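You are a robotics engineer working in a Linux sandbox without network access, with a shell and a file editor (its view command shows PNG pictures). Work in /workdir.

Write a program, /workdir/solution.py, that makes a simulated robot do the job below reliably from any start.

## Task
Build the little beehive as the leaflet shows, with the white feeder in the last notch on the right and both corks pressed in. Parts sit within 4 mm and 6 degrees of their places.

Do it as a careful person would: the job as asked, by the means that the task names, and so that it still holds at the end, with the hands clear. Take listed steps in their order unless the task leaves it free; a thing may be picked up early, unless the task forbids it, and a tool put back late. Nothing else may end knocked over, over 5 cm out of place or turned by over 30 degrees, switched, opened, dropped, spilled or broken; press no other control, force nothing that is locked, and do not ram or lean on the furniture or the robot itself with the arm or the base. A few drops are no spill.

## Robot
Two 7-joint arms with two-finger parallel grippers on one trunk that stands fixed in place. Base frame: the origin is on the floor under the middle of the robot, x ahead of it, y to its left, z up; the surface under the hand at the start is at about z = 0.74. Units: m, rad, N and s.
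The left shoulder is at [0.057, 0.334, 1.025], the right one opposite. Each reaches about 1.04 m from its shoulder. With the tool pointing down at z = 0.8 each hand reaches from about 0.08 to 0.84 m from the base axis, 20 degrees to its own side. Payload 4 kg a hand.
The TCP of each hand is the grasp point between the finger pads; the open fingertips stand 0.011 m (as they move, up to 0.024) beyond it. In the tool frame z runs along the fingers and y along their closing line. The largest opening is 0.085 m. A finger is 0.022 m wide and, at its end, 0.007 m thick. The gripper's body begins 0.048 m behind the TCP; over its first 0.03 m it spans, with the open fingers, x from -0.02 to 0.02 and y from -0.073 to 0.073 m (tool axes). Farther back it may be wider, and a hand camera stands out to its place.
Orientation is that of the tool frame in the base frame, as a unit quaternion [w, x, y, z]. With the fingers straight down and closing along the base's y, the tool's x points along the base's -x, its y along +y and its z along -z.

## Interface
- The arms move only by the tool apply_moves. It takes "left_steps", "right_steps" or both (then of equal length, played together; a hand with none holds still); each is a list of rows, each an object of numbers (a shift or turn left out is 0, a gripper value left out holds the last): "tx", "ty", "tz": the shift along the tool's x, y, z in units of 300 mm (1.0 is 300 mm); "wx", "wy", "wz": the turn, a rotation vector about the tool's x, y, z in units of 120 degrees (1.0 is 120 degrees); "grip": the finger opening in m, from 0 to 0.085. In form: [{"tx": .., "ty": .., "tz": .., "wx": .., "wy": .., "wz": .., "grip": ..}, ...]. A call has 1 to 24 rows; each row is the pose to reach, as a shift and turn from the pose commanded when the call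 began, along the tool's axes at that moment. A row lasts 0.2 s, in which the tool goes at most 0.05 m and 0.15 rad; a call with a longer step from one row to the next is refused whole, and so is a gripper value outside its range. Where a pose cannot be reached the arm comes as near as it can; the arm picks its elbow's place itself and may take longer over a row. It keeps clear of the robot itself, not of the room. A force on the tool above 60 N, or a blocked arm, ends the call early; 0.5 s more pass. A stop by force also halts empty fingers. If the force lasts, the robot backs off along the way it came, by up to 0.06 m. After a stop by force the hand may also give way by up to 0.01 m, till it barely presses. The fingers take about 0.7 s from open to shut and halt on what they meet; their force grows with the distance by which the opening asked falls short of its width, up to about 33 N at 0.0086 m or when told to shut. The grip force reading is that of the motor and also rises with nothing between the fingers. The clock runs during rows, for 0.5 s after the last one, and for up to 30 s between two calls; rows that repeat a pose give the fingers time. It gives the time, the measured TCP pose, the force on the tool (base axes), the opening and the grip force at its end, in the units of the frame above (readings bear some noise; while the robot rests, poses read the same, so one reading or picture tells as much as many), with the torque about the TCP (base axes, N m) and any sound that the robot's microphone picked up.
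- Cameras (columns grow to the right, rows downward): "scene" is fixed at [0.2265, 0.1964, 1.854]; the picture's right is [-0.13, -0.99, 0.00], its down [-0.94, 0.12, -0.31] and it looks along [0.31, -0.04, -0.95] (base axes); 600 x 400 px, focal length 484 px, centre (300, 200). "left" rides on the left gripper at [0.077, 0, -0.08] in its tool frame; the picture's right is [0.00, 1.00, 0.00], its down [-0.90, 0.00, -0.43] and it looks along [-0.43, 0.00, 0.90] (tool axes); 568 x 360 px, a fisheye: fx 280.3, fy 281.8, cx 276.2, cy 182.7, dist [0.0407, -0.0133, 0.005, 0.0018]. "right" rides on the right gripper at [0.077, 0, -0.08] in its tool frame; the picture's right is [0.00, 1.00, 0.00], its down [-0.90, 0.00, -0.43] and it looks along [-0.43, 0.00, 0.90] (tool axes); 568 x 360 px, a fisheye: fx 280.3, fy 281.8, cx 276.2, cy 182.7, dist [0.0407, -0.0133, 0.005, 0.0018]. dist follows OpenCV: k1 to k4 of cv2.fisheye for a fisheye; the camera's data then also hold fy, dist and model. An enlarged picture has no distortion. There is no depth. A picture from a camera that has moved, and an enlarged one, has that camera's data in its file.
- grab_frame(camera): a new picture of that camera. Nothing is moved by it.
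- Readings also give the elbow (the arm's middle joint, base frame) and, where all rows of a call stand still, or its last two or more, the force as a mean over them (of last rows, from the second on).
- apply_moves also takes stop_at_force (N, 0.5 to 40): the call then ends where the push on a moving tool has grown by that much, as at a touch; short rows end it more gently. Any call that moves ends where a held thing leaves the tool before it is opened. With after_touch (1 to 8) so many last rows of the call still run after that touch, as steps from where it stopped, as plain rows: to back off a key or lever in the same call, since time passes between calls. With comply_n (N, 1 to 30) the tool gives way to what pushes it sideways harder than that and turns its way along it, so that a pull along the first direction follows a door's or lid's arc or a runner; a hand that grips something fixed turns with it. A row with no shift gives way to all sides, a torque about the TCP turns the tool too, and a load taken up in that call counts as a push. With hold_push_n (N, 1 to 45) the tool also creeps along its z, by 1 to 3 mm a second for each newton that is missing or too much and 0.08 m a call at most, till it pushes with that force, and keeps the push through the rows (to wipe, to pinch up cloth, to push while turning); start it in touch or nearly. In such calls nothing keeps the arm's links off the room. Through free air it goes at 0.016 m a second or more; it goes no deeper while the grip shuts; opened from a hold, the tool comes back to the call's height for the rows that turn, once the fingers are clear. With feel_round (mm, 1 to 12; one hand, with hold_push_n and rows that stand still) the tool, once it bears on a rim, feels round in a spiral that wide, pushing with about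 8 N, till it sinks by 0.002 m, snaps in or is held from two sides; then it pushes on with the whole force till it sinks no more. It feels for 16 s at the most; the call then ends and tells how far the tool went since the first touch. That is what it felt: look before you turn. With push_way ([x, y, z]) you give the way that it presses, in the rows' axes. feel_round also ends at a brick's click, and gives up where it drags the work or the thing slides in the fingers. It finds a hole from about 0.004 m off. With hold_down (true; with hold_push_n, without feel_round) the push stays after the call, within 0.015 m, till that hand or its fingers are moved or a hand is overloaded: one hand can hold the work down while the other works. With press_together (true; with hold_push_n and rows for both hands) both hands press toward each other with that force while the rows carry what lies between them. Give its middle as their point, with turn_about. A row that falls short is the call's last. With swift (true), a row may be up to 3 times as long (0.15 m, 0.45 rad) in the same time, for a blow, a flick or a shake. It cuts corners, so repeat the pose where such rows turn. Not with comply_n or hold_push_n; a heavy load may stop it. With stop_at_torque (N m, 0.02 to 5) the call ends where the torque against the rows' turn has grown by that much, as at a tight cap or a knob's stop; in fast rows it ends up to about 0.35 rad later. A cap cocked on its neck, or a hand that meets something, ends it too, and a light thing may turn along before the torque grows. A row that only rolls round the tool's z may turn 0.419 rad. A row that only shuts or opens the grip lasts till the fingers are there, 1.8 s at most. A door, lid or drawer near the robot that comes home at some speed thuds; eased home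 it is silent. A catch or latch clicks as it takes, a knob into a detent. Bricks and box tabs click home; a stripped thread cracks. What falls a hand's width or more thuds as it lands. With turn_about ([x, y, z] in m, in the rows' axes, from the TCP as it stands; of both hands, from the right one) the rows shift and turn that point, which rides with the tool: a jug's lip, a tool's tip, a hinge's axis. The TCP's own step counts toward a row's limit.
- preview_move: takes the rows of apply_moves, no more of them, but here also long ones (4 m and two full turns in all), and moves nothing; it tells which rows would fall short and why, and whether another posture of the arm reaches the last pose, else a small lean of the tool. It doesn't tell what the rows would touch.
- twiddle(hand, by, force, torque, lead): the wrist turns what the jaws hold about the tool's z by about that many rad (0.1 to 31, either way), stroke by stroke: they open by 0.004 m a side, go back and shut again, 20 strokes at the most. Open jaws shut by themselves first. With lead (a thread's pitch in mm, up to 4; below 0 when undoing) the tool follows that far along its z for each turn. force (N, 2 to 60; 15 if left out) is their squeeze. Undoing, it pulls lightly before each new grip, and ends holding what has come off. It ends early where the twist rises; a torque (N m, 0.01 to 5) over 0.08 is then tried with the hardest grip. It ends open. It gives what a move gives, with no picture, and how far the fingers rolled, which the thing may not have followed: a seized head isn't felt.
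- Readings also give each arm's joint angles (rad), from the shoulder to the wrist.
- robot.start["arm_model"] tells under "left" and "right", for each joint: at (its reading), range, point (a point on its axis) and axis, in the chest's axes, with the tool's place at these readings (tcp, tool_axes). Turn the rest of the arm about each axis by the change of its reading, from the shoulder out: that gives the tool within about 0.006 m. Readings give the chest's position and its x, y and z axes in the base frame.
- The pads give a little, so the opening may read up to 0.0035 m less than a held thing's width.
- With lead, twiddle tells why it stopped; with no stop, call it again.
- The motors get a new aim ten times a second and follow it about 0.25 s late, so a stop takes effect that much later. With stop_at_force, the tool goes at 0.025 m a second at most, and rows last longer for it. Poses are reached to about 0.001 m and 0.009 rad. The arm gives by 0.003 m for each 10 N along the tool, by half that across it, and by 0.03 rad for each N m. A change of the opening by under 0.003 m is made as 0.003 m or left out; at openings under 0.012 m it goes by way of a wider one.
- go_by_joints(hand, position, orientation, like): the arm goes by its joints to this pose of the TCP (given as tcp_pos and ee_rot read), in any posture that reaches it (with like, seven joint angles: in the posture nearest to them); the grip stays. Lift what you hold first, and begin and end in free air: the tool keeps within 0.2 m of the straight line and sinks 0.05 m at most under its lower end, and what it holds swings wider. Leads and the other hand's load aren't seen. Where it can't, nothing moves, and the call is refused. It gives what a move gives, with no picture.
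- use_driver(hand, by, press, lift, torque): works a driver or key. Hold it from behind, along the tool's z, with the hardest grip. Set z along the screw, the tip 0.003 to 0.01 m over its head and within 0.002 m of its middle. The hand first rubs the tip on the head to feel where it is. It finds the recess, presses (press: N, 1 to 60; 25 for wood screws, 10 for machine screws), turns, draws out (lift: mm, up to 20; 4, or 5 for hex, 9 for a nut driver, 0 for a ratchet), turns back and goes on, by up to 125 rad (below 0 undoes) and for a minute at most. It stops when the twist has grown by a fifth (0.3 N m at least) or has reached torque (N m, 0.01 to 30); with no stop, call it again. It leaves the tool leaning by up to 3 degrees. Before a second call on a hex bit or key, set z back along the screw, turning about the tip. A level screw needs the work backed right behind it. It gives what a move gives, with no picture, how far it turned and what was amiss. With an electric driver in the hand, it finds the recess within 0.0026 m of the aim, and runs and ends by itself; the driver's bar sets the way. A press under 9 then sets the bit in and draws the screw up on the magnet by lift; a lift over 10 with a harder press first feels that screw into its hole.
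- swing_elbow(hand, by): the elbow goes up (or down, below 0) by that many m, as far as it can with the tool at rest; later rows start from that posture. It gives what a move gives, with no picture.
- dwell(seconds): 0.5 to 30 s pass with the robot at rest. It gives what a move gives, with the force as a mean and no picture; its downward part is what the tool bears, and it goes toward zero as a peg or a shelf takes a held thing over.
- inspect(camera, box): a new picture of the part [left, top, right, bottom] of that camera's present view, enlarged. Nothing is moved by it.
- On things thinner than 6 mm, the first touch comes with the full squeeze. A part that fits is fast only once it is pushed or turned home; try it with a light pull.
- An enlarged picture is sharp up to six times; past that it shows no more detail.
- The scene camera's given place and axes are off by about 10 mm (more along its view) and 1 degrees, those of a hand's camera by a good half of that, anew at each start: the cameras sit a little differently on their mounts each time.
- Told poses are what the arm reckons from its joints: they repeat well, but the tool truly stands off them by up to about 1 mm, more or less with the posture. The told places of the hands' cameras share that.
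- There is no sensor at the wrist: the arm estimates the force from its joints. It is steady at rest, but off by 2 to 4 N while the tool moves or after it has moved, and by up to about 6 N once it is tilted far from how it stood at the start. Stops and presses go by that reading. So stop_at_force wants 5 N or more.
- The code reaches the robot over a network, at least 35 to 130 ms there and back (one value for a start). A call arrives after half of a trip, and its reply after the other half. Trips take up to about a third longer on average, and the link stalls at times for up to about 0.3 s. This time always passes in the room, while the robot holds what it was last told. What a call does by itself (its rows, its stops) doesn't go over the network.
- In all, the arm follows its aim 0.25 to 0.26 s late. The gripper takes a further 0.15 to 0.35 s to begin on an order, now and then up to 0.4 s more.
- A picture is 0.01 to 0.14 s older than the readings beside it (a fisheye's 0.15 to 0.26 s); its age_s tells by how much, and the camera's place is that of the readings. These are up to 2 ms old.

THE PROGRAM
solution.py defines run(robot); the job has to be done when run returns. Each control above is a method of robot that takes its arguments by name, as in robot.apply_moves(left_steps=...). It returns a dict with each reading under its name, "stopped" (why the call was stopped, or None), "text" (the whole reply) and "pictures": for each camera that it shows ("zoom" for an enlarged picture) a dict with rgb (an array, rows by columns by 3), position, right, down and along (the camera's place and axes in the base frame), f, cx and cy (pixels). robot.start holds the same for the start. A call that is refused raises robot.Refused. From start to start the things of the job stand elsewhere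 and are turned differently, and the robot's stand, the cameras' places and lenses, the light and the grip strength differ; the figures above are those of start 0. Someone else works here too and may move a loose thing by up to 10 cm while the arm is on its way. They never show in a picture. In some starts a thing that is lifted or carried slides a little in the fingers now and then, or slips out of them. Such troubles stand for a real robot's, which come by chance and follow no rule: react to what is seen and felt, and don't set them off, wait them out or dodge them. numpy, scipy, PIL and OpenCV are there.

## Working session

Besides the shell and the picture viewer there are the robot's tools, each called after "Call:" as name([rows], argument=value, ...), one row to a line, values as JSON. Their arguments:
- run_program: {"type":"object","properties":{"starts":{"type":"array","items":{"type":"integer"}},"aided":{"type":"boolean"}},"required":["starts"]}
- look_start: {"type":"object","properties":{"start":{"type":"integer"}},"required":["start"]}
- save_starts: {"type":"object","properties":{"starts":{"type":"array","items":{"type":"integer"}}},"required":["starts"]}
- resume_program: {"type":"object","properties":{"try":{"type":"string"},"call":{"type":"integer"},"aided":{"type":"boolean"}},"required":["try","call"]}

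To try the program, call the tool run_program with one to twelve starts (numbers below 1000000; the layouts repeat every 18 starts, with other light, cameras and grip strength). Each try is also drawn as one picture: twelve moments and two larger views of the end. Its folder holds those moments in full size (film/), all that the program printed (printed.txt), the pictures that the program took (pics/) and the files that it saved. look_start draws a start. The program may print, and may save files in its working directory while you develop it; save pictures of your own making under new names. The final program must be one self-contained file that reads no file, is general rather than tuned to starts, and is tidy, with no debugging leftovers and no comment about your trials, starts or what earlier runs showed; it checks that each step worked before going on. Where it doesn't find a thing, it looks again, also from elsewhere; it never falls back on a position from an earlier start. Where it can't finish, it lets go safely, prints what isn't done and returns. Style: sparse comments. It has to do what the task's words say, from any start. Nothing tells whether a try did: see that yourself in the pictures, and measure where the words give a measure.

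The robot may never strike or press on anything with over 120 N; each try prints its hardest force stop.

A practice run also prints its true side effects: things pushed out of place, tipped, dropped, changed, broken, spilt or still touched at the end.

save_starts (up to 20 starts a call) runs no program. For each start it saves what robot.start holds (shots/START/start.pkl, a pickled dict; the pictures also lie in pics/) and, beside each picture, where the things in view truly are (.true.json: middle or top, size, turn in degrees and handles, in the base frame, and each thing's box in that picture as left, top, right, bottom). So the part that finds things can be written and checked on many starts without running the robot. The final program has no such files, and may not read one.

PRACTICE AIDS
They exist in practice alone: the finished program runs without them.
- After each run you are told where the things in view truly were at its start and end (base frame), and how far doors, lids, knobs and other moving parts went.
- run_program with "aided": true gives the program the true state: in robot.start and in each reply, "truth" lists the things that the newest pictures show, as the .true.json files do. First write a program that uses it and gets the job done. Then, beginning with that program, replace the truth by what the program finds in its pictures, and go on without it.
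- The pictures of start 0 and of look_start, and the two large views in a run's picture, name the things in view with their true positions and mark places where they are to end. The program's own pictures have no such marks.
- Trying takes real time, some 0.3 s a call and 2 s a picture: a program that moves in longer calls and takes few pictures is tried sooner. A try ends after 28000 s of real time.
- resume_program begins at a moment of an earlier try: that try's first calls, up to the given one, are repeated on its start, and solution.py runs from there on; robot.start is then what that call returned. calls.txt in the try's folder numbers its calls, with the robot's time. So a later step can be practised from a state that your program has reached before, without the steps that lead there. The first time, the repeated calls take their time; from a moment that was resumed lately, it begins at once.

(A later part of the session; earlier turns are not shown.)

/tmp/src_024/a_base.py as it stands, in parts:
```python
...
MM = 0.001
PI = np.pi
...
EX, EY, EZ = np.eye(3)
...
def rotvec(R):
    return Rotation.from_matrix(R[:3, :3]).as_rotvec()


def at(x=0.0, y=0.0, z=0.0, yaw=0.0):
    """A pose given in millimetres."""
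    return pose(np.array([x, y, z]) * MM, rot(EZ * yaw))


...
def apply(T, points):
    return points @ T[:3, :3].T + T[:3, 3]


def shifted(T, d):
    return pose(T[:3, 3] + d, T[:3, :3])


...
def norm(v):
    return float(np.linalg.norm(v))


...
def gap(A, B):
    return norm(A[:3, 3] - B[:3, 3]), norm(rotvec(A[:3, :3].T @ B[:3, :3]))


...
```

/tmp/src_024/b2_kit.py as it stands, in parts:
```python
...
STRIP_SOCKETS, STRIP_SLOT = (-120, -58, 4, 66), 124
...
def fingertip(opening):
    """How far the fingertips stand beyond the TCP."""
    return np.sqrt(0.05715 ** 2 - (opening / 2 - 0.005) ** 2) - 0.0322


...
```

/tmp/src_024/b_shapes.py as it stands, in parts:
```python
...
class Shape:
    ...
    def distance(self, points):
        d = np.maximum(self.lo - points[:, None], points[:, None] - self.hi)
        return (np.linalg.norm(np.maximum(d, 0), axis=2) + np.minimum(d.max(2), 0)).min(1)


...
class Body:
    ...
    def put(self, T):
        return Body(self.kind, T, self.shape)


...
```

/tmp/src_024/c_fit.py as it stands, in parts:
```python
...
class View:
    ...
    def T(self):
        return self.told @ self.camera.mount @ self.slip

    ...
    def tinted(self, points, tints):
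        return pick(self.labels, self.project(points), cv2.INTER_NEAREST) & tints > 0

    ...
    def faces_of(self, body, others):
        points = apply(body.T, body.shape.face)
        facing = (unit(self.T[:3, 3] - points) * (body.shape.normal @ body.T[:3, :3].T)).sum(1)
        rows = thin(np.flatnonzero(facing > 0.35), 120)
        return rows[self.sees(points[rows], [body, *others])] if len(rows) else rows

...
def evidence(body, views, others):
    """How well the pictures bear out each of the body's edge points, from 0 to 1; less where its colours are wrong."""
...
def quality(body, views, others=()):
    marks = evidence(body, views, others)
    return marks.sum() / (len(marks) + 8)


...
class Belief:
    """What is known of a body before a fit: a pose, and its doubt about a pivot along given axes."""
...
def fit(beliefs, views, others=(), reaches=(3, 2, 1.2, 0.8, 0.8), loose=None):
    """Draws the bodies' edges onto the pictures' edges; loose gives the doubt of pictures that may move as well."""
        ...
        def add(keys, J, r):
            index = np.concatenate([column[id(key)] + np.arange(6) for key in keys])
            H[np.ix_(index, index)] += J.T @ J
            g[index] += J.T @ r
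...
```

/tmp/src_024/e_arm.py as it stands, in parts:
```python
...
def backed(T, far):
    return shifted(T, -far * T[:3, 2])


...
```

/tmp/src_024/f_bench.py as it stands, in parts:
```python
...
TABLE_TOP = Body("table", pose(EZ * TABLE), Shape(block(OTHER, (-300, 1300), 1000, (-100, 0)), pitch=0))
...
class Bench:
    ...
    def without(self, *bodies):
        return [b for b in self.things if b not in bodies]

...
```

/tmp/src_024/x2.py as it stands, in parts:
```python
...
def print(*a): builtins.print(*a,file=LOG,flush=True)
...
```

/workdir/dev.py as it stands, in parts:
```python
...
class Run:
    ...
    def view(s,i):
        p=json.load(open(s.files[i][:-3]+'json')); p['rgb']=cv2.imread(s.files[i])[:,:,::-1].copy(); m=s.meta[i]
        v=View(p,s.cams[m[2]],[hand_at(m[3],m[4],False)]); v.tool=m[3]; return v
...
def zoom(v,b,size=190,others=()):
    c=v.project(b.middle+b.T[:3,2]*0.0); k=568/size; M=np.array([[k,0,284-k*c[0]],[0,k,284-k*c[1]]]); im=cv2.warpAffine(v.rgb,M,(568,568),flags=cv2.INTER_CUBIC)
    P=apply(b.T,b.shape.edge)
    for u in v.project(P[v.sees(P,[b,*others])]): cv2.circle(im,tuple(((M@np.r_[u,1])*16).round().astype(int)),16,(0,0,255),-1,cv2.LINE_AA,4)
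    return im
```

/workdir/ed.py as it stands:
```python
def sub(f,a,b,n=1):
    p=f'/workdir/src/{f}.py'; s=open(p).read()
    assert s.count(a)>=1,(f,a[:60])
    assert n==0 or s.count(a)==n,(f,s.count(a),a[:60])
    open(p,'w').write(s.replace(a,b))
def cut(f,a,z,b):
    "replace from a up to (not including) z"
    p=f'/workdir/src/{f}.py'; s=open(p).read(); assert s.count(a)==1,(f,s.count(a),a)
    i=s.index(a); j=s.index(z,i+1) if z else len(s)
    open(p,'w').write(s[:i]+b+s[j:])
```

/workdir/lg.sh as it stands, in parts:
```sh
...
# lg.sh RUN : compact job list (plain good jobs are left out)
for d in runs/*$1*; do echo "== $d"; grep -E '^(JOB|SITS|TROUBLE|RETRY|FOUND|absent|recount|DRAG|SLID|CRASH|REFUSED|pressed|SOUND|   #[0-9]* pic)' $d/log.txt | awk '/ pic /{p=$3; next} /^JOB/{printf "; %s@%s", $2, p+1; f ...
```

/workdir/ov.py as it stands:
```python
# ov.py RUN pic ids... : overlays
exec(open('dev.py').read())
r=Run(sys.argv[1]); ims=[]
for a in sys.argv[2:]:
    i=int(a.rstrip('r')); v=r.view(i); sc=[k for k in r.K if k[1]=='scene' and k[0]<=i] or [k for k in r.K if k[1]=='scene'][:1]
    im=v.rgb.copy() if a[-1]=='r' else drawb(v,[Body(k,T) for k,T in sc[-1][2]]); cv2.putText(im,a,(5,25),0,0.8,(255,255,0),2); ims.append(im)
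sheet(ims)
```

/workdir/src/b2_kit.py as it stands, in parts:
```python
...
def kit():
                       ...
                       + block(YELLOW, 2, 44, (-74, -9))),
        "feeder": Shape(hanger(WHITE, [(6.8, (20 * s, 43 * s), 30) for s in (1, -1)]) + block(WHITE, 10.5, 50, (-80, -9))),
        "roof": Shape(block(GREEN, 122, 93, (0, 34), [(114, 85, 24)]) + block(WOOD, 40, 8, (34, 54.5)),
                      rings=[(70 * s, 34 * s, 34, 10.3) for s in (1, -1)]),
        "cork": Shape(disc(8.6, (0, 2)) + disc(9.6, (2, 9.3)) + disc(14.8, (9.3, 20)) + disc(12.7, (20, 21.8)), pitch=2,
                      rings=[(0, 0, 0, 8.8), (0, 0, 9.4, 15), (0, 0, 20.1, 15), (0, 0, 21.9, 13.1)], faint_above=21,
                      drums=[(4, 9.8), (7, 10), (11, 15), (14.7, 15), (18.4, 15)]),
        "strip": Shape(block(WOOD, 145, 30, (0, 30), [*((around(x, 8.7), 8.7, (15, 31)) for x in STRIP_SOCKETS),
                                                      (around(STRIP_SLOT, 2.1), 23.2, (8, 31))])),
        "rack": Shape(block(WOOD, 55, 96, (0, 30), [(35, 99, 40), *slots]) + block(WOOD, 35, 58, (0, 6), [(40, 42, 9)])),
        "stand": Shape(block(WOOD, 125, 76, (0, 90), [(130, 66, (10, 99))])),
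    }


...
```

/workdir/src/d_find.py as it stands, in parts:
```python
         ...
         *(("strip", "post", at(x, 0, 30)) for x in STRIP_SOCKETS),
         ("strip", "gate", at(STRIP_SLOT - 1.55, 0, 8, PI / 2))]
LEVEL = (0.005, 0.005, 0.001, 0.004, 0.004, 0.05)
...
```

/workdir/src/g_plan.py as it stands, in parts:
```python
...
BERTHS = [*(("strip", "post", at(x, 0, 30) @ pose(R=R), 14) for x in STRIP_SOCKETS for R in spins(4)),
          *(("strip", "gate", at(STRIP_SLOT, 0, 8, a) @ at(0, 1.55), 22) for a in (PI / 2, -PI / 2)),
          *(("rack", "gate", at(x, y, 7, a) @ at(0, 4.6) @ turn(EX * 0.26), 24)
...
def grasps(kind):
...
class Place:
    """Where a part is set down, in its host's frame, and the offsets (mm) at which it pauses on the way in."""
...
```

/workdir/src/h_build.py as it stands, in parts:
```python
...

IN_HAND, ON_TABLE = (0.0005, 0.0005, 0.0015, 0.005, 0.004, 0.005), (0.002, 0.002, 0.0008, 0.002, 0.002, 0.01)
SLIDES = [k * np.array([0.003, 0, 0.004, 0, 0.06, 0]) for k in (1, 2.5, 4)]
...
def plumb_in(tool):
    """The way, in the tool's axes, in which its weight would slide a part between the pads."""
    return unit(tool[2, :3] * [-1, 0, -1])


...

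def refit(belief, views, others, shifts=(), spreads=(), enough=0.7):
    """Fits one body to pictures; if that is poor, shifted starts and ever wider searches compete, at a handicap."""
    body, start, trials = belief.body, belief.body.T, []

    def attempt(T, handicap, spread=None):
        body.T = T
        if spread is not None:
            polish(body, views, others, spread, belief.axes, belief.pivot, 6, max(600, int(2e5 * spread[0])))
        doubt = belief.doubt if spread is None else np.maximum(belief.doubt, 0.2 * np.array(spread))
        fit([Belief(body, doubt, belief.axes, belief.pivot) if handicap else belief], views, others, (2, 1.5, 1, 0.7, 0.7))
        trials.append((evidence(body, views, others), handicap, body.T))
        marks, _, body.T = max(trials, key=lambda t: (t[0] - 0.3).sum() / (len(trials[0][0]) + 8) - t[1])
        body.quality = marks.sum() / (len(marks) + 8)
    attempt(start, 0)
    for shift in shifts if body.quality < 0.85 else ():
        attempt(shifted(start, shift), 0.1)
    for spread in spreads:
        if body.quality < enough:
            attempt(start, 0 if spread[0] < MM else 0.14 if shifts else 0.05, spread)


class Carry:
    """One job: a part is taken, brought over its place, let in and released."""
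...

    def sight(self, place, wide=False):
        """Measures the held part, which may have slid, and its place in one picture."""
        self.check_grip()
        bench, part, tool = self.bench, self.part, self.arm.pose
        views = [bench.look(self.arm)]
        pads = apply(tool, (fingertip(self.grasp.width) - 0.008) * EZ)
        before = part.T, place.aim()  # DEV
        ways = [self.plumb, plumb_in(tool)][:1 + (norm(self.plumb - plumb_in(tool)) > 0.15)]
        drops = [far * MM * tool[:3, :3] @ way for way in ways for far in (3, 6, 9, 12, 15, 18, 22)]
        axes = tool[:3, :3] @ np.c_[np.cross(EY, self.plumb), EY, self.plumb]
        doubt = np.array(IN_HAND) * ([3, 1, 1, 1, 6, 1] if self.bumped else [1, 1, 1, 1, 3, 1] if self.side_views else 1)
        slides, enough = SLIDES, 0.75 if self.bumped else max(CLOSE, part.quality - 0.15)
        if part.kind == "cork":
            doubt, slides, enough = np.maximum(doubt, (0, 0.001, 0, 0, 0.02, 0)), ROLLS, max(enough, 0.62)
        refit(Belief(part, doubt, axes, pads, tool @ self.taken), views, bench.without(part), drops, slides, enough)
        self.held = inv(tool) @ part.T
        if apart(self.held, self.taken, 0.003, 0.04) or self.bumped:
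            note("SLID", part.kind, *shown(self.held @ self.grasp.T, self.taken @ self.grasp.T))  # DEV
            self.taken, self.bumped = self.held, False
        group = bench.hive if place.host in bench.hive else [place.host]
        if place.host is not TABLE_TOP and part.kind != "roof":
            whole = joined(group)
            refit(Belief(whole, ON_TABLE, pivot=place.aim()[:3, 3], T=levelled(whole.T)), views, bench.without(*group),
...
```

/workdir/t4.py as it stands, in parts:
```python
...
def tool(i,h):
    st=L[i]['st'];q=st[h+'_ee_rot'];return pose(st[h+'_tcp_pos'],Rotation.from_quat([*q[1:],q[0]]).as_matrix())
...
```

```bash
cd /workdir && sed -n '/pic 28$/,/pic 40$/p' runs/024_start222/log.txt | cut -c1-150 | grep -v -E 'host' | tail -52; echo; awk '/^JOB cork.*roof/{f=1} f' runs/024_start228/log.txt | cut -c1-150 | grep -E 'JOB|held|down|SITS|pressed|spot|pic' | tr '\n' '|' | sed 's/   #[0-9]* pic/\n/g'
```

```text
   #85 pic 29
spot screen 0.9 [-0.1  0.2  0. ] [ 0.   0.1 -0. ]
   #86 202s/529 l move stop_at_f=7.0 [315.5 -15.9 805.1] F [ 0.7 -1.6  1.7] o 0.0349
   #87 204s/531 l move stop_at_f=7.0 [315.4 -16.6 783.1] F [-0.2 -1.6  1.2] o 0.0349
   #88 206s/532 l move stop_at_f=7.0 [315.8 -16.6 771.6] F [ 0.5 -1.7  1.5] o 0.0349
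   #89 207s/539 l grip 0.000 [315.6 -16.4 771.5] F [ 0.6 -2.   1.7] o 0.0119
   #90 209s/541 l move stop_at_f=12 [315.9 -17.  797.8] F [ 0.2 -0.7  1.2] o 0.0119
   #91 210s/543 l move [315.  -16.1 957.9] F [ 1.1 -1.5 -0.4] o 0.0119
   #92 212s/546 l jgo [511.4   9.4 936. ] F [-0.7 -1.   0.3] o 0.0119 q [ 0.62  0.66  0.02  1.27 -0.01  1.21  0.99]
   #93 214s/547 l move [511.8   9.8 827.4] F [ 0.7 -1.5  1.9] o 0.0119
   #94 pic 30
   held 0.8 [-0.1  0.4 -0.9] [ 0.1  0.1 -0. ] off [ 0.6  0.3 35.8] [-0.1  0.1 -0.1]
   #95 216s/550 l move stop_at_f=7.0 [510.5  10.2 806.5] F [ 0.  -0.9  0.1] o 0.0119
   #96 pic 31
SLID screen [-1.6  0.5  8.1] [-0.2 -0.  -0.1]
   held 0.61 [-0.4  1.2 -7.2] [-0.   0.1  0.1] off [-2.   2.2  8.1] [0.  0.2 0. ]
   #97 218s/553 l move stop_at_f=7.0 [512.9   7.6 814. ] F [ 0.7 -1.   0.1] o 0.0119
   #98 pic 32
SLID screen [ 0.6 -0.2 12.9] [ 0.1  0.  -0. ]
   held 0.7 [  0.3  -0.6 -12.9] [-0.  -0.1  0. ] off [ 1.5 -1.1  2.6] [ 0.1 -0.   0.1]
   #99 220s/558 l move stop_at_f=7.0 [510.9   8.8 826. ] F [ 0.1 -1.   0.7] o 0.0119
   #100 pic 33
   held 0.52 [ 0.4 -0.2  0.8] [-0.  -0.1  0. ] off [-0.1 -0.3 15.2] [-0.1 -0.   0.1]
   #101 221s/561 l move stop_at_f=7.0 [510.9   8.8 819.4] F [ 0.2 -0.8  1.4] o 0.0119
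   #102 pic 34
SLID screen [ 1.1 -0.8  3.1] [0.2 0.1 0.1]
   held 0.65 [ 0.5 -1.  -3.8] [-0.1 -0.  -0.1] off [ 0.5 -1.4  4.9] [-0.1 -0.1 -0. ]
   #103 223s/564 l move stop_at_f=7.0 [510.6  10.  823.9] F [ 0.2 -1.   0.7] o 0.0119
   #104 pic 35
SLID screen [0.8 0.3 7. ] [-0.   0.1  0. ]
   held 0.54 [-0.4 -0.9 -7. ] [-0.1  0.  -0. ] off [-0.1 -1.1  2.5] [-0.2 -0.  -0.1]
   #105 224s/567 l move stop_at_f=7.0 [511.1  11.3 830.8] F [ 0.  -1.1  0.9] o 0.0119
   #106 pic 36
SLID screen [ 1.  -0.4  9.7] [-0.   0.2 -0.1]
   held 0.58 [ 0.3 -1.1 -9.7] [-0.2  0.1  0.1] off [ 1.  -0.6 -0.3] [-0.3  0.   0. ]
   #107 226s/571 l move stop_at_f=7.0 [510.3  11.3 840.2] F [ 0.6 -0.7  1.1] o 0.0119
   #108 pic 37
   held 0.49 [ 0.4 -0.1  0.1] [-0.   0.   0.1] off [ 0.5 -0.2  9.1] [ 0.  -0.3  0.1]
   #109 230s/576 l move stop_at_f=7.0 [509.7  11.7 823. ] F [1.  0.2 0.8] o 0.0119
   down -8.1061138689007
   #110 pic 38
SLID screen [ 0.3 -0.6 23.1] [ 0.   0.1 -0. ]
   held 0.46 [  0.3  -0.1 -23.2] [-0.1 -0.  -0.1] off [  0.1   0.2 -31.3] [ 0.1 -0.3  0.1]
   #111 232s/579 l grip 0.027 [509.8  11.6 823. ] F [0.9 0.3 1. ] o 0.0274
   #112 233s/580 l move stop_at_f=10 [510.1  11.3 853.2] F [ 0.2 -0.7 -0.3] o 0.0274
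   #113 234s/581 l move [510.4  10.4 913.6] F [ 0.3 -0.5  0.1] o 0.0274
   #114 236s/581 l grip 0.085 [510.   11.  912.3] F [ 0.3 -0.7  0.1] o 0.085
   #115 pic 39
SITS screen 0.7 0.92 236.1 [-0.3  0.5 -0.4] [ 0.2 -0.1 -0.1]
JOB post [0.53  0.466 0.807] to floor left 1.2 0.03 [0. 0.]
   #116 246s/594 l jgo [528.8 464.8 951.7] F [ 0.7 -0.6  0.2] o 0.085 q [-0.28  0.5   0.    1.5  -0.    1.14 -0.43]
   #117 pic 40

JOB cork [0.4   0.101 0.75 ] to roof right 2.2 0.03 [15. 15.]|
 213|spot cork 0.74 [-0.  -0.8  0.6] [0. 0. 0.]|
 214|spot cork 0.73 [ 0.5 -0.3  0.2] [-0.  0. -0.]|
 215|   held 0.68 [-0.4  0.2  0.1] [ 0.2  0.3 -0. ] off [-0.5 -0.6 39.8] [-0.2  0.2 -0.1]|
 216|   held 0.61 [0.4 0.1 1. ] [-0.1 -0.1  0. ] off [ 0.1 -0.4 16.8] [ 0.2 -0.1 -0.3]|
 217|   held 0.7 [ 0.   0.2 -0.2] [0.1 0.1 0. ] off [ 0.1 -0.4 10.6] [0.2 0.1 0.2]|   down 1.4508834222203282|
 218|   held 0.69 [ 0.2 -0.2 -0.3] [-0.3 -0.4 -0. ] off [-0.  -0.3  1.2] [-0.1 -0.3  0.1]|
 219|SITS cork 5.7 0.78 1236.1 [-3.   1.2  4.7] [ 0.4  0.8 -0.3]|JOB cork [ 0.308 -0.159  0.75 ] to roof left 2.2 0.03 [15. 15.]|
 220|spot cork 0.84 [0.6 0.4 0.1] [-0.  0. -0.]|
 221|spot cork 0.82 [-0.3 -0.1  0.1] [ 0. -0.  0.]|
 222|   held 0.64 [-0.1  0.6  0.8] [-0.  -0.2  0. ] off [-0.4  0.7 40.3] [-0.  -0.3 -0.2]|
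 223|   held 0.66 [-0.   0.3  0.1] [ 0.   0.1 -0. ] off [ 0.7 -0.2 17.5] [-0.  -0.  -0.2]|
 224|   held 0.67 [ 0.1 -0.7  0.1] [-0. -0. -0.] off [ 0.4  0.  10.5] [-0.  -0.  -0.2]|   down 1.5913222721868348|
 225|   held 0.63 [-0.  -0.  -0.2] [ 0.   0.2 -0. ] off [0.4 0.1 0.6] [-0.3 -0.2 -0.3]|
 226|SITS cork 0.5 0.84 1289.8 [0.3 0.2 0.3] [-0. -0.  0.]|
 227|pressed True True [ 0.717  0.147 -0.401]|
 228|pressed True True [ 0.326  0.165 -0.354]|
```

```bash
cd /workdir && timeout 100 python3 ov.py 024_start222 30 31 31r 32 33r 38; for f in runs/0{18,22,23,24}_*/log.txt; do awk '/^JOB/{if(g==1&&$2=="gate")p=1; else p=0; g=($2=="gate"&&/strip/)} p&&/^JOB/{printf "%s %s | ", FILENAME, $0} p&&/^spot/{printf "%s | ", $0} p&&/grip 0.000/{print ""}' $f; done | cut -c1-230
```

```text
runs/018_start13/log.txt JOB gate [0.535 0.223 0.782] to front left 3.6 0.0178 [5. 5.] | spot gate 0.79 [ 0.2 -2.5 -1.1] [ 0.4 -0.3 -0.1] | spot gate 0.76 [ 0.3 -0.4 -0.4] [ 0.  -0.  -0.1] | 
runs/018_start16/log.txt JOB gate [0.632 0.263 0.782] to front left 4.5 0.0178 [5. 5.] | spot gate 0.76 [ 0.4 -1.5 -1.1] [ 1.1 -0.2  0. ] | spot gate 0.79 [ 0.1 -0.2 -0.4] [ 0.  -0.1 -0.2] | 
runs/018_start6/log.txt JOB gate [0.537 0.27  0.743] to strip left 5.4 0.045 [24. 50.] | spot gate 0.91 [-0.1  0.2 -0.3] [0.3 0.4 0.1] | spot gate 0.94 [-0.3 -0.  -0.1] [0.1 0.1 0. ] | 
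runs/018_start6/log.txt JOB gate [0.685 0.101 0.782] to front right 2.1 0.0178 [20. 20.] | spot gate 0.8 [ 0.7 -4.3 -1.2] [ 0.3 -0.4 -0.4] | spot gate 0.78 [ 0.1 -0.2 -0.5] [ 0.1 -0.  -0.2] | 
runs/022_start14/log.txt JOB gate [0.574 0.291 0.782] to front left 2.7 0.0178 [10. 10.] | spot gate 0.84 [ 0.2 -0.8 -2.8] [ 1.6  0.  -0.1] | spot gate 0.88 [-0.1  0.1  0.1] [ 0.1  0.  -0.1] | 
runs/022_start16/log.txt JOB gate [0.632 0.263 0.782] to front left 5.2 0.0178 [10.  9.] | spot gate 0.81 [ 0.5  0.6 -3.1] [ 1.9 -0.3 -0.1] | spot gate 0.86 [-0.1  0.   0.7] [-0.1  0.2 -0.1] | 
runs/023_start24/log.txt JOB gate [0.685 0.101 0.782] to front right 2.1 0.0178 [20. 20.] | spot gate 0.82 [ 0.9 -1.2 -1.7] [ 1.7 -0.3 -0.4] | spot gate 0.81 [-0.6  0.4 -1.6] [-0.2  0.1  0.1] | 
runs/023_start29/log.txt JOB gate [0.586 0.29  0.782] to front left 2.0 0.0178 [20. 20.] | spot gate 0.87 [ 0.2 -0.5 -2.3] [-1.2 -0.   0.1] | spot gate 0.89 [ 0.2  0.1 -0.7] [ 0.2 -0.1 -0. ] | 
runs/023_start31/log.txt JOB gate [0.534 0.225 0.782] to front left 3.7 0.0178 [5. 5.] | spot gate 0.79 [ 2.2  0.8 -3.3] [ 1.6 -0.3  0.3] | runs/024_start222/log.txt JOB gate [0.685 0.099 0.782] to front right 2.1 0.0178 [20. 20.]
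runs/024_start230/log.txt JOB gate [0.575 0.291 0.782] to front left 2.7 0.0178 [10. 10.] | spot gate 0.79 [-0.1  0.4 -3.9] [ 1.5 -0.4 -0.4] | spot gate 0.79 [ 0.2 -0.2  0.9] [-0.2  0.1  0.1] | 
```

View /workdir/v/m.png

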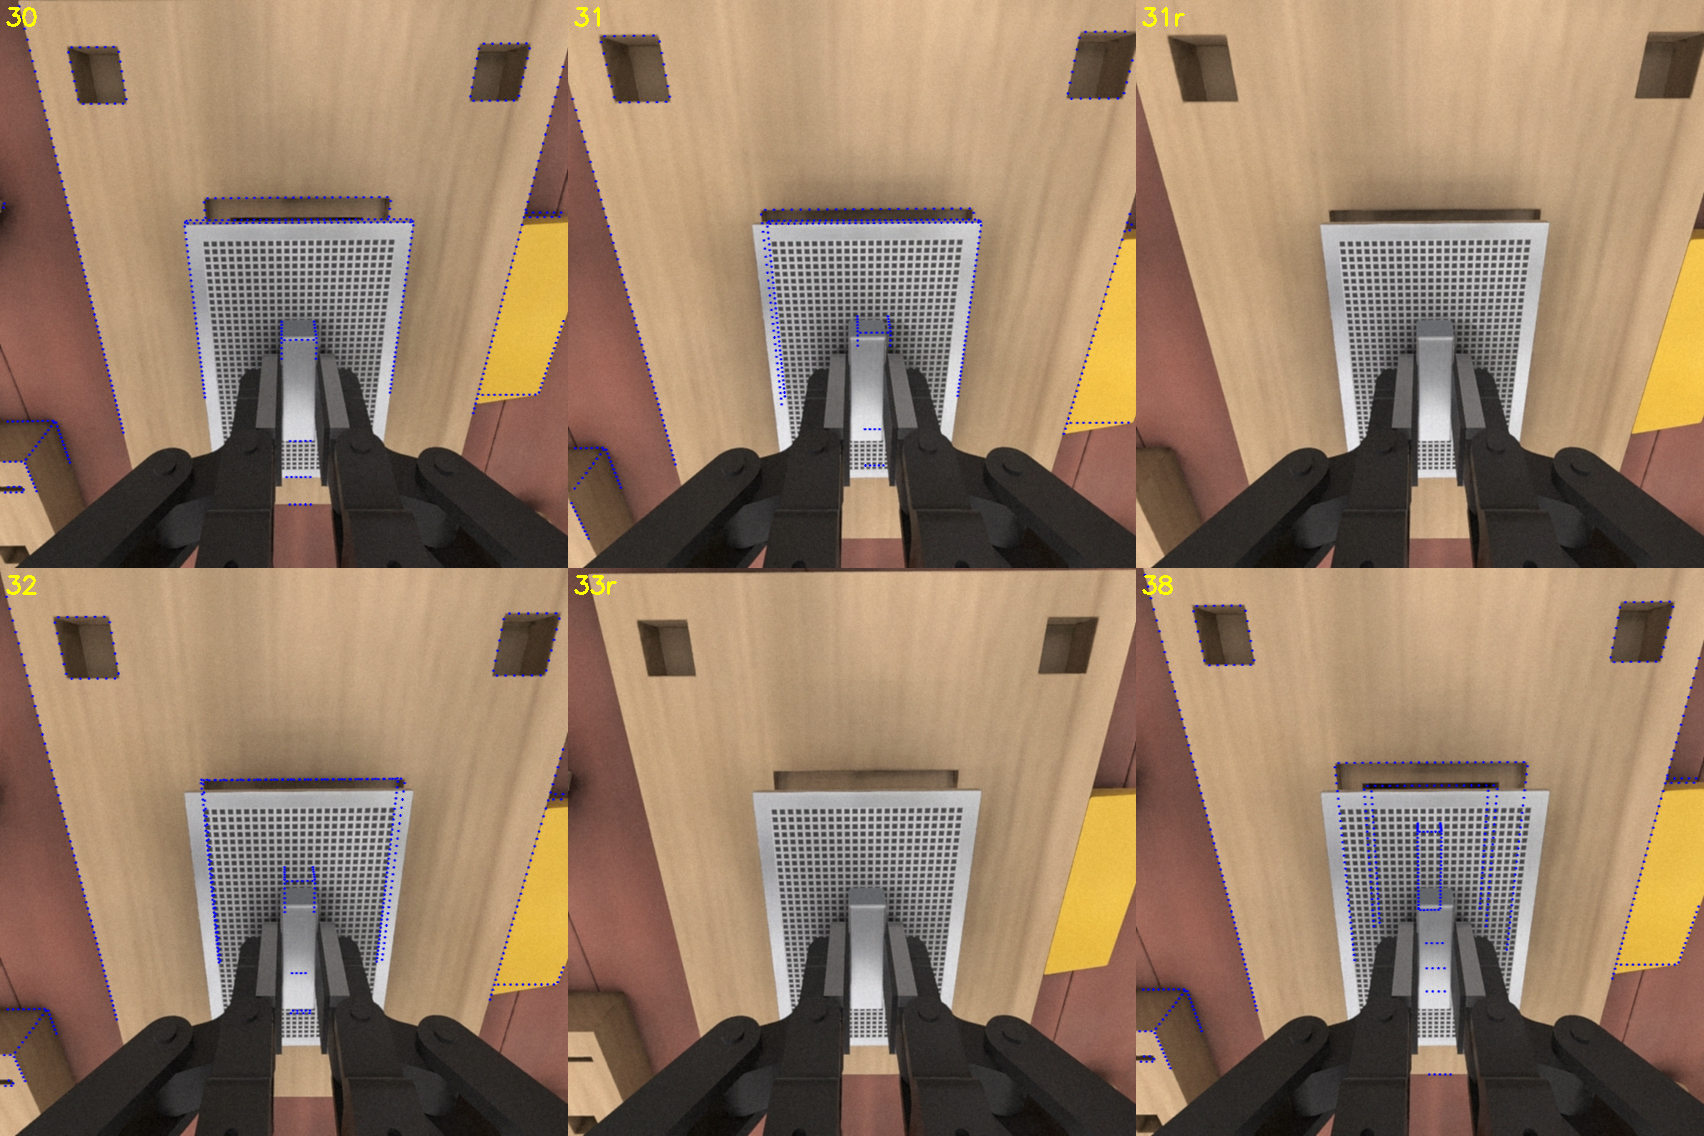

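```bash
cd /workdir && cat t56.py | head -40; cat > t65.py <<'E'
from dev import *
r=Run('024_start222'); H={k[0]:k for k in r.K if k[1]=='held'}; S={k[0]:k for k in r.K if k[1]=='scene'}
for pic in (31,32,33):
    v=r.view(pic); oth=[Body(k,T) for k,T in S[pic][2] if k!='screen']; T=v.tool@H[30][3]; tool=v.tool
    for d in (0,3,6,9,12,15,18,22):
        b=Body('screen',shifted(T,-d*MM*EZ)); pads=apply(tool,(fingertip(.011)-.008)*EZ)
        fit([Belief(b,IN_HAND,tool[:3,:3],pads,tool@H[30][4] if d==0 else None)],[v],oth,(2,1.5,1,.7,.7)); m=evidence(b,[v],oth)
        rows=v.faces_of(b,oth)
        print(pic,d,len(m),m.mean().round(2),(m-.3).sum().round(1),v.tinted(apply(b.T,b.shape.face[None,rows]),b.shape.tint[rows]).mean().round(2),((b.T-T)[:3,3]*1000).round(1))
E
timeout 100 python3 -u t65.py
```

```text
from t52 import *
for n,i,vs,s0,s1,held,taken in cases:
    v=vs[2]; tool=v.tool; B=[Body(k,T) for k,T in s1]; c=min((b for b in B if b.kind=='cork'),key=lambda b:norm(b.middle-tool[:3,3])); O=[b for b in B if b is not c]
    pl=plumb_in(tool); axes=tool[:3,:3]@np.c_[np.cross(EY,pl),EY,pl]; piv=apply(tool,(fingertip(.03)-.008)*EZ); out=[]
    T0=tool@taken
    if n=='023_start27': T0=shifted(T0,.0032*EZ)
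    for d in(0,.005):
        b=Body('cork',shifted(T0,-d*axes[:,2]))
        refit(Belief(b,(.0005,.001,.0015,.005,.02,.005),axes,piv),[v],O,[f*MM*axes[:,2] for f in(3,6,9,12)],ROLLS,.62)
        out.append(f"{b.quality:.2f} {(axes.T@(b.T[:3,3]-T0[:3,3])*1000).round(1)} {np.degrees(axes.T@rotvec(b.T@inv(T0)))[1]:5.1f}".ljust(34))
    print(n[:3],n[9:],i,*out)
31 0 181 0.42 22.6 1.0 [ 0.9 -0.3 -0. ]
31 3 146 0.59 42.0 1.0 [ 0.5  0.5 -4.2]
31 6 144 0.64 49.3 1.0 [-0.4  1.2 -7.1]
31 9 145 0.65 50.2 1.0 [-0.9  1.  -8.7]
31 12 148 0.25 -7.7 0.92 [ -0.4  -0.1 -11.5]
31 15 116 0.51 24.5 0.91 [  0.3  -1.1 -14.7]
31 18 99 0.62 31.4 0.91 [ -0.5  -0.7 -19.2]
31 22 37 0.28 -0.9 1.0 [ -0.4   0.  -21.9]
32 0 180 0.84 96.6 1.0 [ 0.7 -0.2  0.2]
32 3 180 0.83 96.3 1.0 [ 0.6 -0.2 -0. ]
32 6 143 0.57 39.3 1.0 [-0.4  0.6 -3.5]
32 9 149 0.08 -32.2 0.99 [-0.1  0.2 -9.2]
32 12 154 0.39 13.3 0.91 [ -0.4  -0.8 -13.4]
32 15 158 0.69 60.8 0.91 [ -0.3   0.3 -18.8]
32 18 160 0.73 69.4 0.91 [ -0.1   0.5 -19.7]
32 22 162 0.68 61.1 0.91 [ -0.2   0.4 -20.2]
33 0 180 0.84 96.7 1.0 [ 1.1 -0.2  1. ]
33 3 144 0.56 37.7 1.0 [-0.   0.6 -2.4]
33 6 143 0.6 43.2 1.0 [-0.5  0.9 -4. ]
33 9 148 0.1 -29.7 0.95 [-0.5  0.  -9.5]
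33 12 154 0.22 -12.6 0.91 [ -0.4   0.1 -13.7]
33 15 159 0.33 5.1 0.91 [ -0.2   0.5 -16.7]
33 18 162 0.53 37.5 0.91 [  0.2   0.1 -19.1]
33 22 168 0.47 29.2 0.91 [ -0.8  -0.1 -22.8]
```

```bash
cd /workdir && cat > t65.py <<'E'
from dev import *
r=Run('024_start222'); H={k[0]:k for k in r.K if k[1]=='held'}; S={k[0]:k for k in r.K if k[1]=='scene'}; ims=[]
for pic in (31,32):
    v=r.view(pic); oth=[Body(k,T) for k,T in S[pic][2] if k!='screen']; T=v.tool@H[30][3]; tool=v.tool
    b=Body('screen',T); pads=apply(tool,(fingertip(.011)-.008)*EZ); print('start',quality(b,[v],oth),'taken',quality(b.put(tool@H[30][4]),[v],oth))
    ims.append(zoom(v,b,300))
    fit([Belief(b,IN_HAND,tool[:3,:3],pads,tool@H[30][4])],[v],oth,(2,1.5,1,.7,.7)); m=evidence(b,[v],oth)
    print(pic,m.mean(),(inv(tool)@b.T@inv(H[30][4]))[:3,3]*1000,np.degrees(rotvec(inv(tool)@b.T@inv(H[30][4]))))
    ims.append(zoom(v,b,300))
cv2.imwrite('v/m.png',np.vstack([np.hstack(ims[:2]),np.hstack(ims[2:])])[:,:,::-1])
E
timeout 100 python3 -u t65.py
```

```text
start 0.3445203275561986 taken 0.33508180701238
31 0.42476064520246426 [-0.04 -0.72  0.94] [ 0.13 -0.12 -0.1 ]
start 0.5629428788600556 taken 0.6000534718021158
32 0.8363926913460454 [-0.21 -0.53  0.72] [ 0.06  0.02 -0.13]
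```

View /workdir/v/m.png

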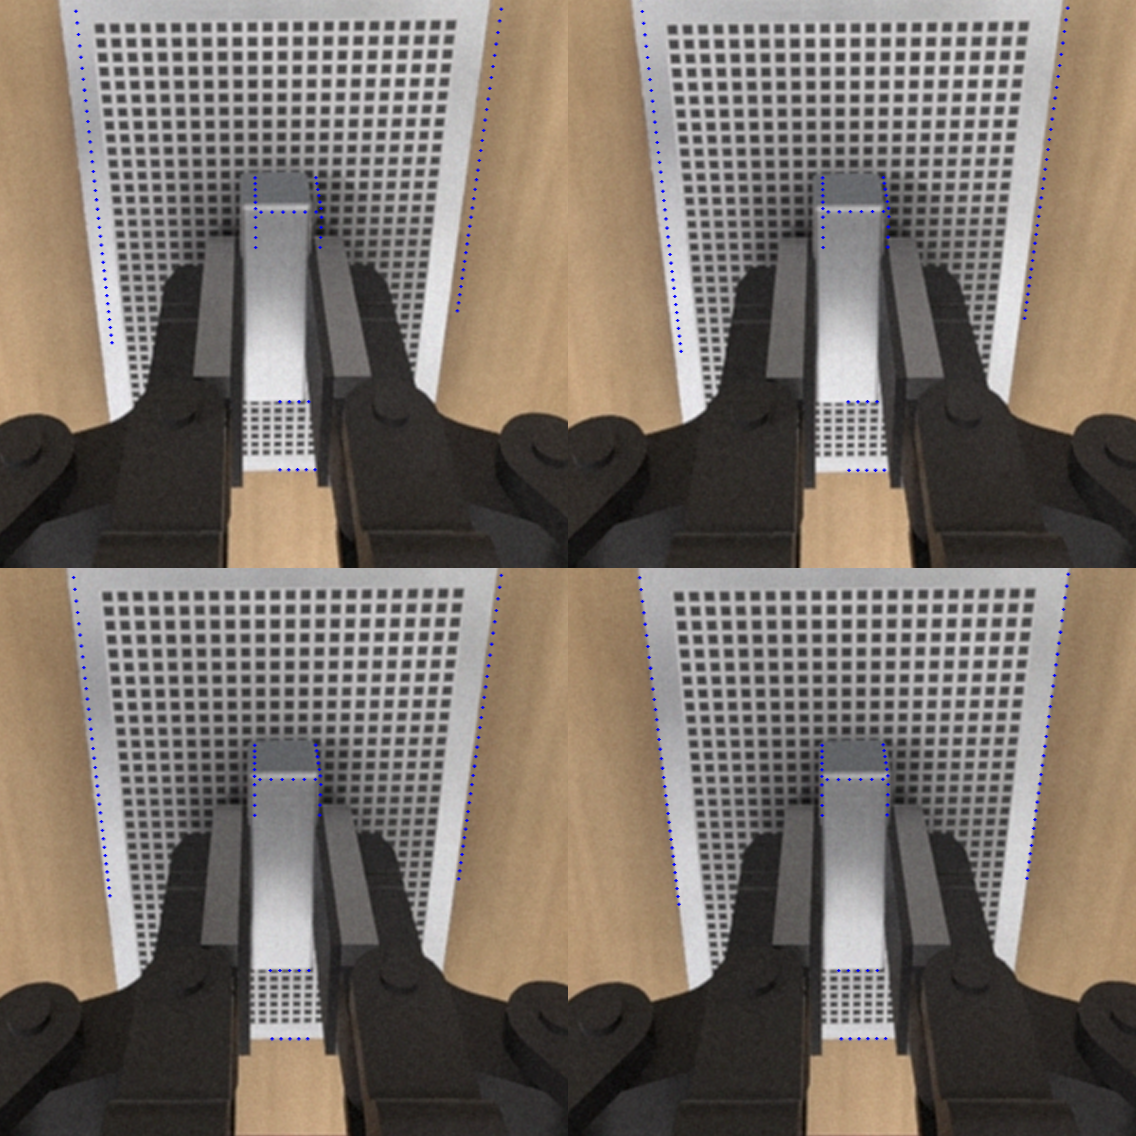

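```bash
cd /workdir && python3 - <<'E'
from ed import *
sub('h_build','IN_HAND, ON_TABLE = (0.0005, 0.0005, 0.0015,','IN_HAND, ON_TABLE = (0.0005, 0.001, 0.0015,')
sub('h_build','''def refit(belief, views, others, shifts=(), spreads=(), enough=0.7):
    """Fits one body to pictures; if that is poor, shifted starts and ever wider searches compete, at a handicap."""''','''def refit(belief, views, others, rivals=(), spreads=(), enough=0.7):
    """Fits one body to pictures; if that is poor, rival poses and ever wider searches compete, at a handicap."""''')
sub('h_build','''key=lambda t: (t[0] - 0.3).sum() / (len(trials[0][0]) + 8) - t[1])''','''key=lambda t: (t[0] - 0.3).sum() / (max(len(t[0]), len(trials[0][0])) + 8) - t[1])''')
sub('h_build','''    for shift in shifts if body.quality < 0.85 else ():
        attempt(shifted(start, shift), 0.1)
''','''    for rival in rivals if body.quality < 0.85 else ():
        attempt(rival, 0.1)
''')
sub('h_build','0.14 if shifts else 0.05','0.14 if rivals else 0.05')
cut('h_build','''        ways = [self.plumb, plumb_in(tool)]''','''        axes = tool[:3, :3] @ np.c_''','')
sub('h_build','''    def sight(self, place, wide=False):''','''    def rivals(self):
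        """Other poses that the held part may have: as it was taken, swayed with the fingers, or slid between the pads."""
        part, tool = self.part, self.arm.pose
        pads = apply(tool, [(x * MM, 0, fingertip(self.grasp.width) - z * MM) for x in range(-10, 11, 4) for z in range(0, 20, 4)])
        ways = [self.plumb, plumb_in(tool)][:1 + (norm(self.plumb - plumb_in(tool)) > 0.15)]
        slid = [shifted(part.T, far * MM * tool[:3, :3] @ way) for way in ways for far in (3, 6, 9, 12, 15, 18, 22)]
        return [tool @ inv(self.grasp.T), *(shifted(part.T, far * MM * tool[:3, 1]) for far in (2, -2)),
                *(T for T in slid if part.shape.distance(apply(inv(T), pads)).min() < 2.5 * MM)]

    def sight(self, place, wide=False):''')
sub('h_build','np.maximum(doubt, (0, 0.001, 0, 0, 0.02, 0))','np.maximum(doubt, (0, 0, 0, 0, 0.02, 0))')
sub('h_build','bench.without(part), drops, slides, enough)','bench.without(part), self.rivals(), slides, enough)')
# the strip's slot is deeper than guessed
sub('b2_kit','23.2, (8, 31))','23.2, (5, 31))')
sub('d_find','at(STRIP_SLOT - 1.55, 0, 8, PI / 2)','at(STRIP_SLOT - 1.55, 0, 5, PI / 2)')
sub('g_plan','at(STRIP_SLOT, 0, 8, a) @ at(0, 1.55), 22)','at(STRIP_SLOT, 0, 5, a) @ at(0, 1.55), 25)')
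E
grep -n "def apply" -A4 src/a_base.py
cat > t66.py <<'E'
# replays the in-hand fits of recorded runs
from dev import *
import dev, re
dev.VERB=False
for name in sys.argv[1:]:
    r=Run(name); H={k[0]:k for k in r.K if k[1]=='held'}; S={k[0]:k for k in r.K if k[1]=='scene'}
    oldq={}; slid=set()
    for l in open(r.dir+'/log.txt'):
        if ' pic ' in l: pic=int(l.split()[-1])
        elif l.startswith('   held'): oldq[pic]=float(l.split()[1])
        elif l.startswith('SLID'): slid.add(pic)
    dq=[]
    for pic in sorted(H):
        _,_,kind,held,taken,width=H[pic]; v=r.view(pic); B=[Body(k,T) for k,T in S[pic][2]]
        part=min((b for b in B if b.kind==kind),key=lambda b:gap(b.T,v.tool@held)[0])
        if pic-1 not in H:
            g=min((g for g in grasps(kind) if abs(g.width-width)<1e-5),key=lambda g:(lambda d:d[0]+.1*d[1])(gap(backed(S[pic-1][2][0][1]@g.T,.04),r.meta[pic-1][3])))
            c=Carry.__new__(Carry); c.grasp=g; c.taken=c.held=inv(g.T) if pic in slid else taken; c.plumb=plumb_in(r.meta[pic-1][3]); c.bumped=False
            c.side_views=[1]*(kind=='gate'); q=0.7*(kind!='gate')
        c.arm=types.SimpleNamespace(pose=v.tool,opening=width); c.part=part; part.quality=q
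        c.bench=types.SimpleNamespace(look=lambda a:v,without=lambda *x:[b for b in B if b not in x],hive=[],things=B)
        c.sight(Place(TABLE_TOP,np.eye(4),2)); q=part.quality; dq.append(q-oldq[pic])
        d=gap(c.held,held)
        if d[0]>0.0016 or d[1]>0.02 or q<oldq[pic]-0.04: print(name,pic,kind,'old',oldq[pic],'new',round(q,2),((c.held-held)[:3,3]*1000).round(1),round(np.degrees(d[1]),1),'from nominal',((c.held@c.grasp.T)[:3,3]*1000).round(1))
    print(name,'mean dq',np.mean(dq).round(3),len(dq))
E
(timeout 550 python3 -u t66.py 024_start222 024_start216 024_start217 024_start219 024_start220 > v/a.txt 2>&1 &) ; timeout 550 python3 -u t66.py 024_start225 024_start228 024_start230 024_start227 > v/b.txt 2>&1; sleep 20; cat v/a.txt v/b.txt | cut -c1-150
```

```text
50:def apply(T, points):
51-    return points @ T[:3, :3].T + T[:3, 3]
52-
53-
54-def shifted(T, d):
Traceback (most recent call last):
  File "/workdir/t66.py", line 22, in <module>
    c.sight(Place(TABLE_TOP,np.eye(4),2)); q=part.quality; dq.append(q-oldq[pic])
    ~~~~~~~^^^^^^^^^^^^^^^^^^^^^^^^^^^^^^
  File "src/h_build.py", line 184, in sight
    note("   held", round(part.quality, 2), *shown(part.T, before[0]), "off", *shown(part.T, place.aim()))  # DEV
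                                             ^^^^^
NameError: name 'shown' is not defined. Did you mean: 'show'?
Traceback (most recent call last):
  File "/workdir/t66.py", line 22, in <module>
    c.sight(Place(TABLE_TOP,np.eye(4),2)); q=part.quality; dq.append(q-oldq[pic])
    ~~~~~~~^^^^^^^^^^^^^^^^^^^^^^^^^^^^^^
  File "src/h_build.py", line 184, in sight
    note("   held", round(part.quality, 2), *shown(part.T, before[0]), "off", *shown(part.T, place.aim()))  # DEV
                                             ^^^^^
NameError: name 'shown' is not defined. Did you mean: 'show'?
```

```bash
cd /workdir && echo 'def shown(A, B): return ((A[:3, 3] - B[:3, 3]) * 1000).round(1), np.degrees(rotvec(A @ inv(B))).round(1)' >> dev.py
timeout 550 python3 -u t66.py 024_start222 024_start216 024_start217 024_start219 024_start220 > v/a.txt 2>&1 & timeout 550 python3 -u t66.py 024_start225 024_start228 024_start230 024_start227 > v/b.txt 2>&1; wait; cat v/a.txt v/b.txt | cut -c1-150
```

```text
024_start222 31 screen old 0.61 new 0.8 [ 1.7 -2.6 -7.7] 0.3 from nominal [-0.  -1.9  0.3]
024_start222 32 screen old 0.7 new 0.8 [  0.8  -0.9 -20.2] 0.1 from nominal [-0.4 -0.6  0.7]
024_start222 33 screen old 0.52 new 0.81 [  0.6  -0.9 -20.2] 0.1 from nominal [-0.3 -1.  -0.1]
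024_start222 34 screen old 0.65 new 0.79 [ -0.5  -0.1 -23.8] 0.1 from nominal [-0.5 -0.6  0.1]
024_start222 35 screen old 0.54 new 0.84 [ -1.3  -0.5 -30.3] 0.2 from nominal [-0.5 -0.8  0.7]
024_start222 36 screen old 0.58 new 0.84 [ -1.9   0.1 -40.1] 0.3 from nominal [-0.  -0.4  0.6]
024_start222 37 screen old 0.49 new 0.83 [ -2.2   0.1 -40.2] 0.4 from nominal [-0.2 -0.8  0.4]
024_start222 38 screen old 0.46 new 0.85 [ -2.5   0.5 -63.5] 0.4 from nominal [-0.4 -0.6  0.3]
024_start222 mean dq 0.017 144
024_start216 45 post old 0.85 new 0.75 [ 0.6 -0.1 -4.4] 0.2 from nominal [-0.5 -1.1  0.6]
024_start216 56 post old 0.76 new 0.71 [-0. -0.  0.] 0.0 from nominal [-0.4 -0.7  0.8]
024_start216 83 side old 0.84 new 0.75 [ 0.1 -0.2 -0.5] 0.1 from nominal [ 1.  -0.7  0. ]
024_start216 201 cork old 0.71 new 0.66 [ 1.4 -0.1 -2.4] 0.1 from nominal [ 0.  -1.1  0.1]
024_start216 202 cork old 0.74 new 0.69 [ 1.5 -0.2 -2.5] 0.2 from nominal [ 0.  -0.8  0.1]
024_start216 203 cork old 0.71 new 0.68 [ 1.4 -0.1 -2.4] 0.2 from nominal [ 0.2 -0.9  0.6]
024_start216 mean dq -0.0 129
024_start217 65 post old 0.87 new 0.83 [-0.2 -0.2 -0.3] 0.2 from nominal [ 1.1 -0.8  0.8]
024_start217 238 cork old 0.76 new 0.69 [-1.4  0.1  1.2] 0.3 from nominal [ 0.2 -0.4  1.6]
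024_start217 239 cork old 0.74 new 0.64 [-1.4  0.1  1.2] 0.2 from nominal [ 0.2 -0.6  2.1]
024_start217 mean dq -0.001 153
024_start219 86 side old 0.75 new 0.69 [-0.   0.1  0.1] 0.0 from nominal [0.1 0.4 0.7]
024_start219 mean dq -0.001 139
024_start220 mean dq 0.004 136
024_start225 97 side old 0.82 new 0.76 [ 0.  -0.1 -0.3] 0.0 from nominal [ 0.3 -0.2 -0.2]
024_start225 mean dq -0.001 144
024_start228 mean dq 0.001 124
024_start230 173 frame old 0.78 new 0.69 [ 0.6 -0.1 -0.6] 0.1 from nominal [ 0.2  0.1 -0.6]
024_start230 174 frame old 0.82 new 0.73 [ 0.7 -0.1 -0.9] 0.1 from nominal [ 0.2  0.2 -0.4]
024_start230 175 frame old 0.81 new 0.7 [ 0.8 -0.1 -1. ] 0.2 from nominal [ 0.3  0.2 -0.2]
024_start230 mean dq 0.002 160
024_start227 64 side old 0.86 new 0.84 [ 0.3 -0.3 -1.9] 0.2 from nominal [-1.  -1.2 -0.7]
024_start227 65 side old 0.82 new 0.8 [ 0.3 -0.3 -2.5] 0.2 from nominal [-0.9 -1.2 -0.6]
024_start227 204 roof old 0.56 new 0.58 [5.3 0.  0.4] 0.1 from nominal [4.  0.9 2.8]
024_start227 205 roof old 0.56 new 0.61 [ 5.4 -0.   0.4] 0.1 from nominal [4.2 0.5 2.6]
024_start227 206 roof old 0.58 new 0.61 [ 5.3 -0.   0.4] 0.1 from nominal [4.1 0.7 4.4]
024_start227 207 roof old 0.53 new 0.58 [5.2 0.  0.4] 0.1 from nominal [4.  0.9 3. ]
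024_start227 208 roof old 0.56 new 0.58 [ 5.2 -0.   0.4] 0.1 from nominal [4.  0.6 3.3]
024_start227 209 roof old 0.56 new 0.58 [ 5.2 -0.   0.4] 0.1 from nominal [4.  0.8 3.6]
024_start227 210 roof old 0.54 new 0.6 [5.3 0.  0.4] 0.1 from nominal [4.1 0.9 3.6]
024_start227 212 roof old 0.87 new 0.63 [-19.8  -0.   -2.9] 0.4 from nominal [5.4 0.4 3.7]
024_start227 213 roof old 0.86 new 0.6 [-19.5   0.   -2.8] 0.4 from nominal [5.4 0.6 3.3]
024_start227 214 roof old 0.87 new 0.61 [-19.5  -0.   -2.9] 0.5 from nominal [5.3 0.8 3.7]
024_start227 215 roof old 0.87 new 0.61 [-19.7  -0.   -2.9] 0.5 from nominal [5.4 1.  3.7]
024_start227 216 roof old 0.88 new 0.62 [-19.7  -0.   -2.9] 0.5 from nominal [5.4 0.9 3.7]
024_start227 217 roof old 0.88 new 0.62 [-19.7  -0.   -2.9] 0.5 from nominal [5.4 0.6 3.7]
024_start227 218 roof old 0.88 new 0.62 [-19.7  -0.   -2.9] 0.5 from nominal [5.4 1.2 3.5]
024_start227 219 roof old 0.88 new 0.61 [-19.5  -0.   -2.9] 0.5 from nominal [5.4 0.8 3.8]
024_start227 220 roof old 0.87 new 0.6 [-19.3  -0.   -2.8] 0.5 from nominal [5.5 0.9 3.6]
024_start227 221 roof old 0.88 new 0.61 [-19.5  -0.   -2.9] 0.5 from nominal [5.3 0.9 3.5]
024_start227 mean dq -0.014 154
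```

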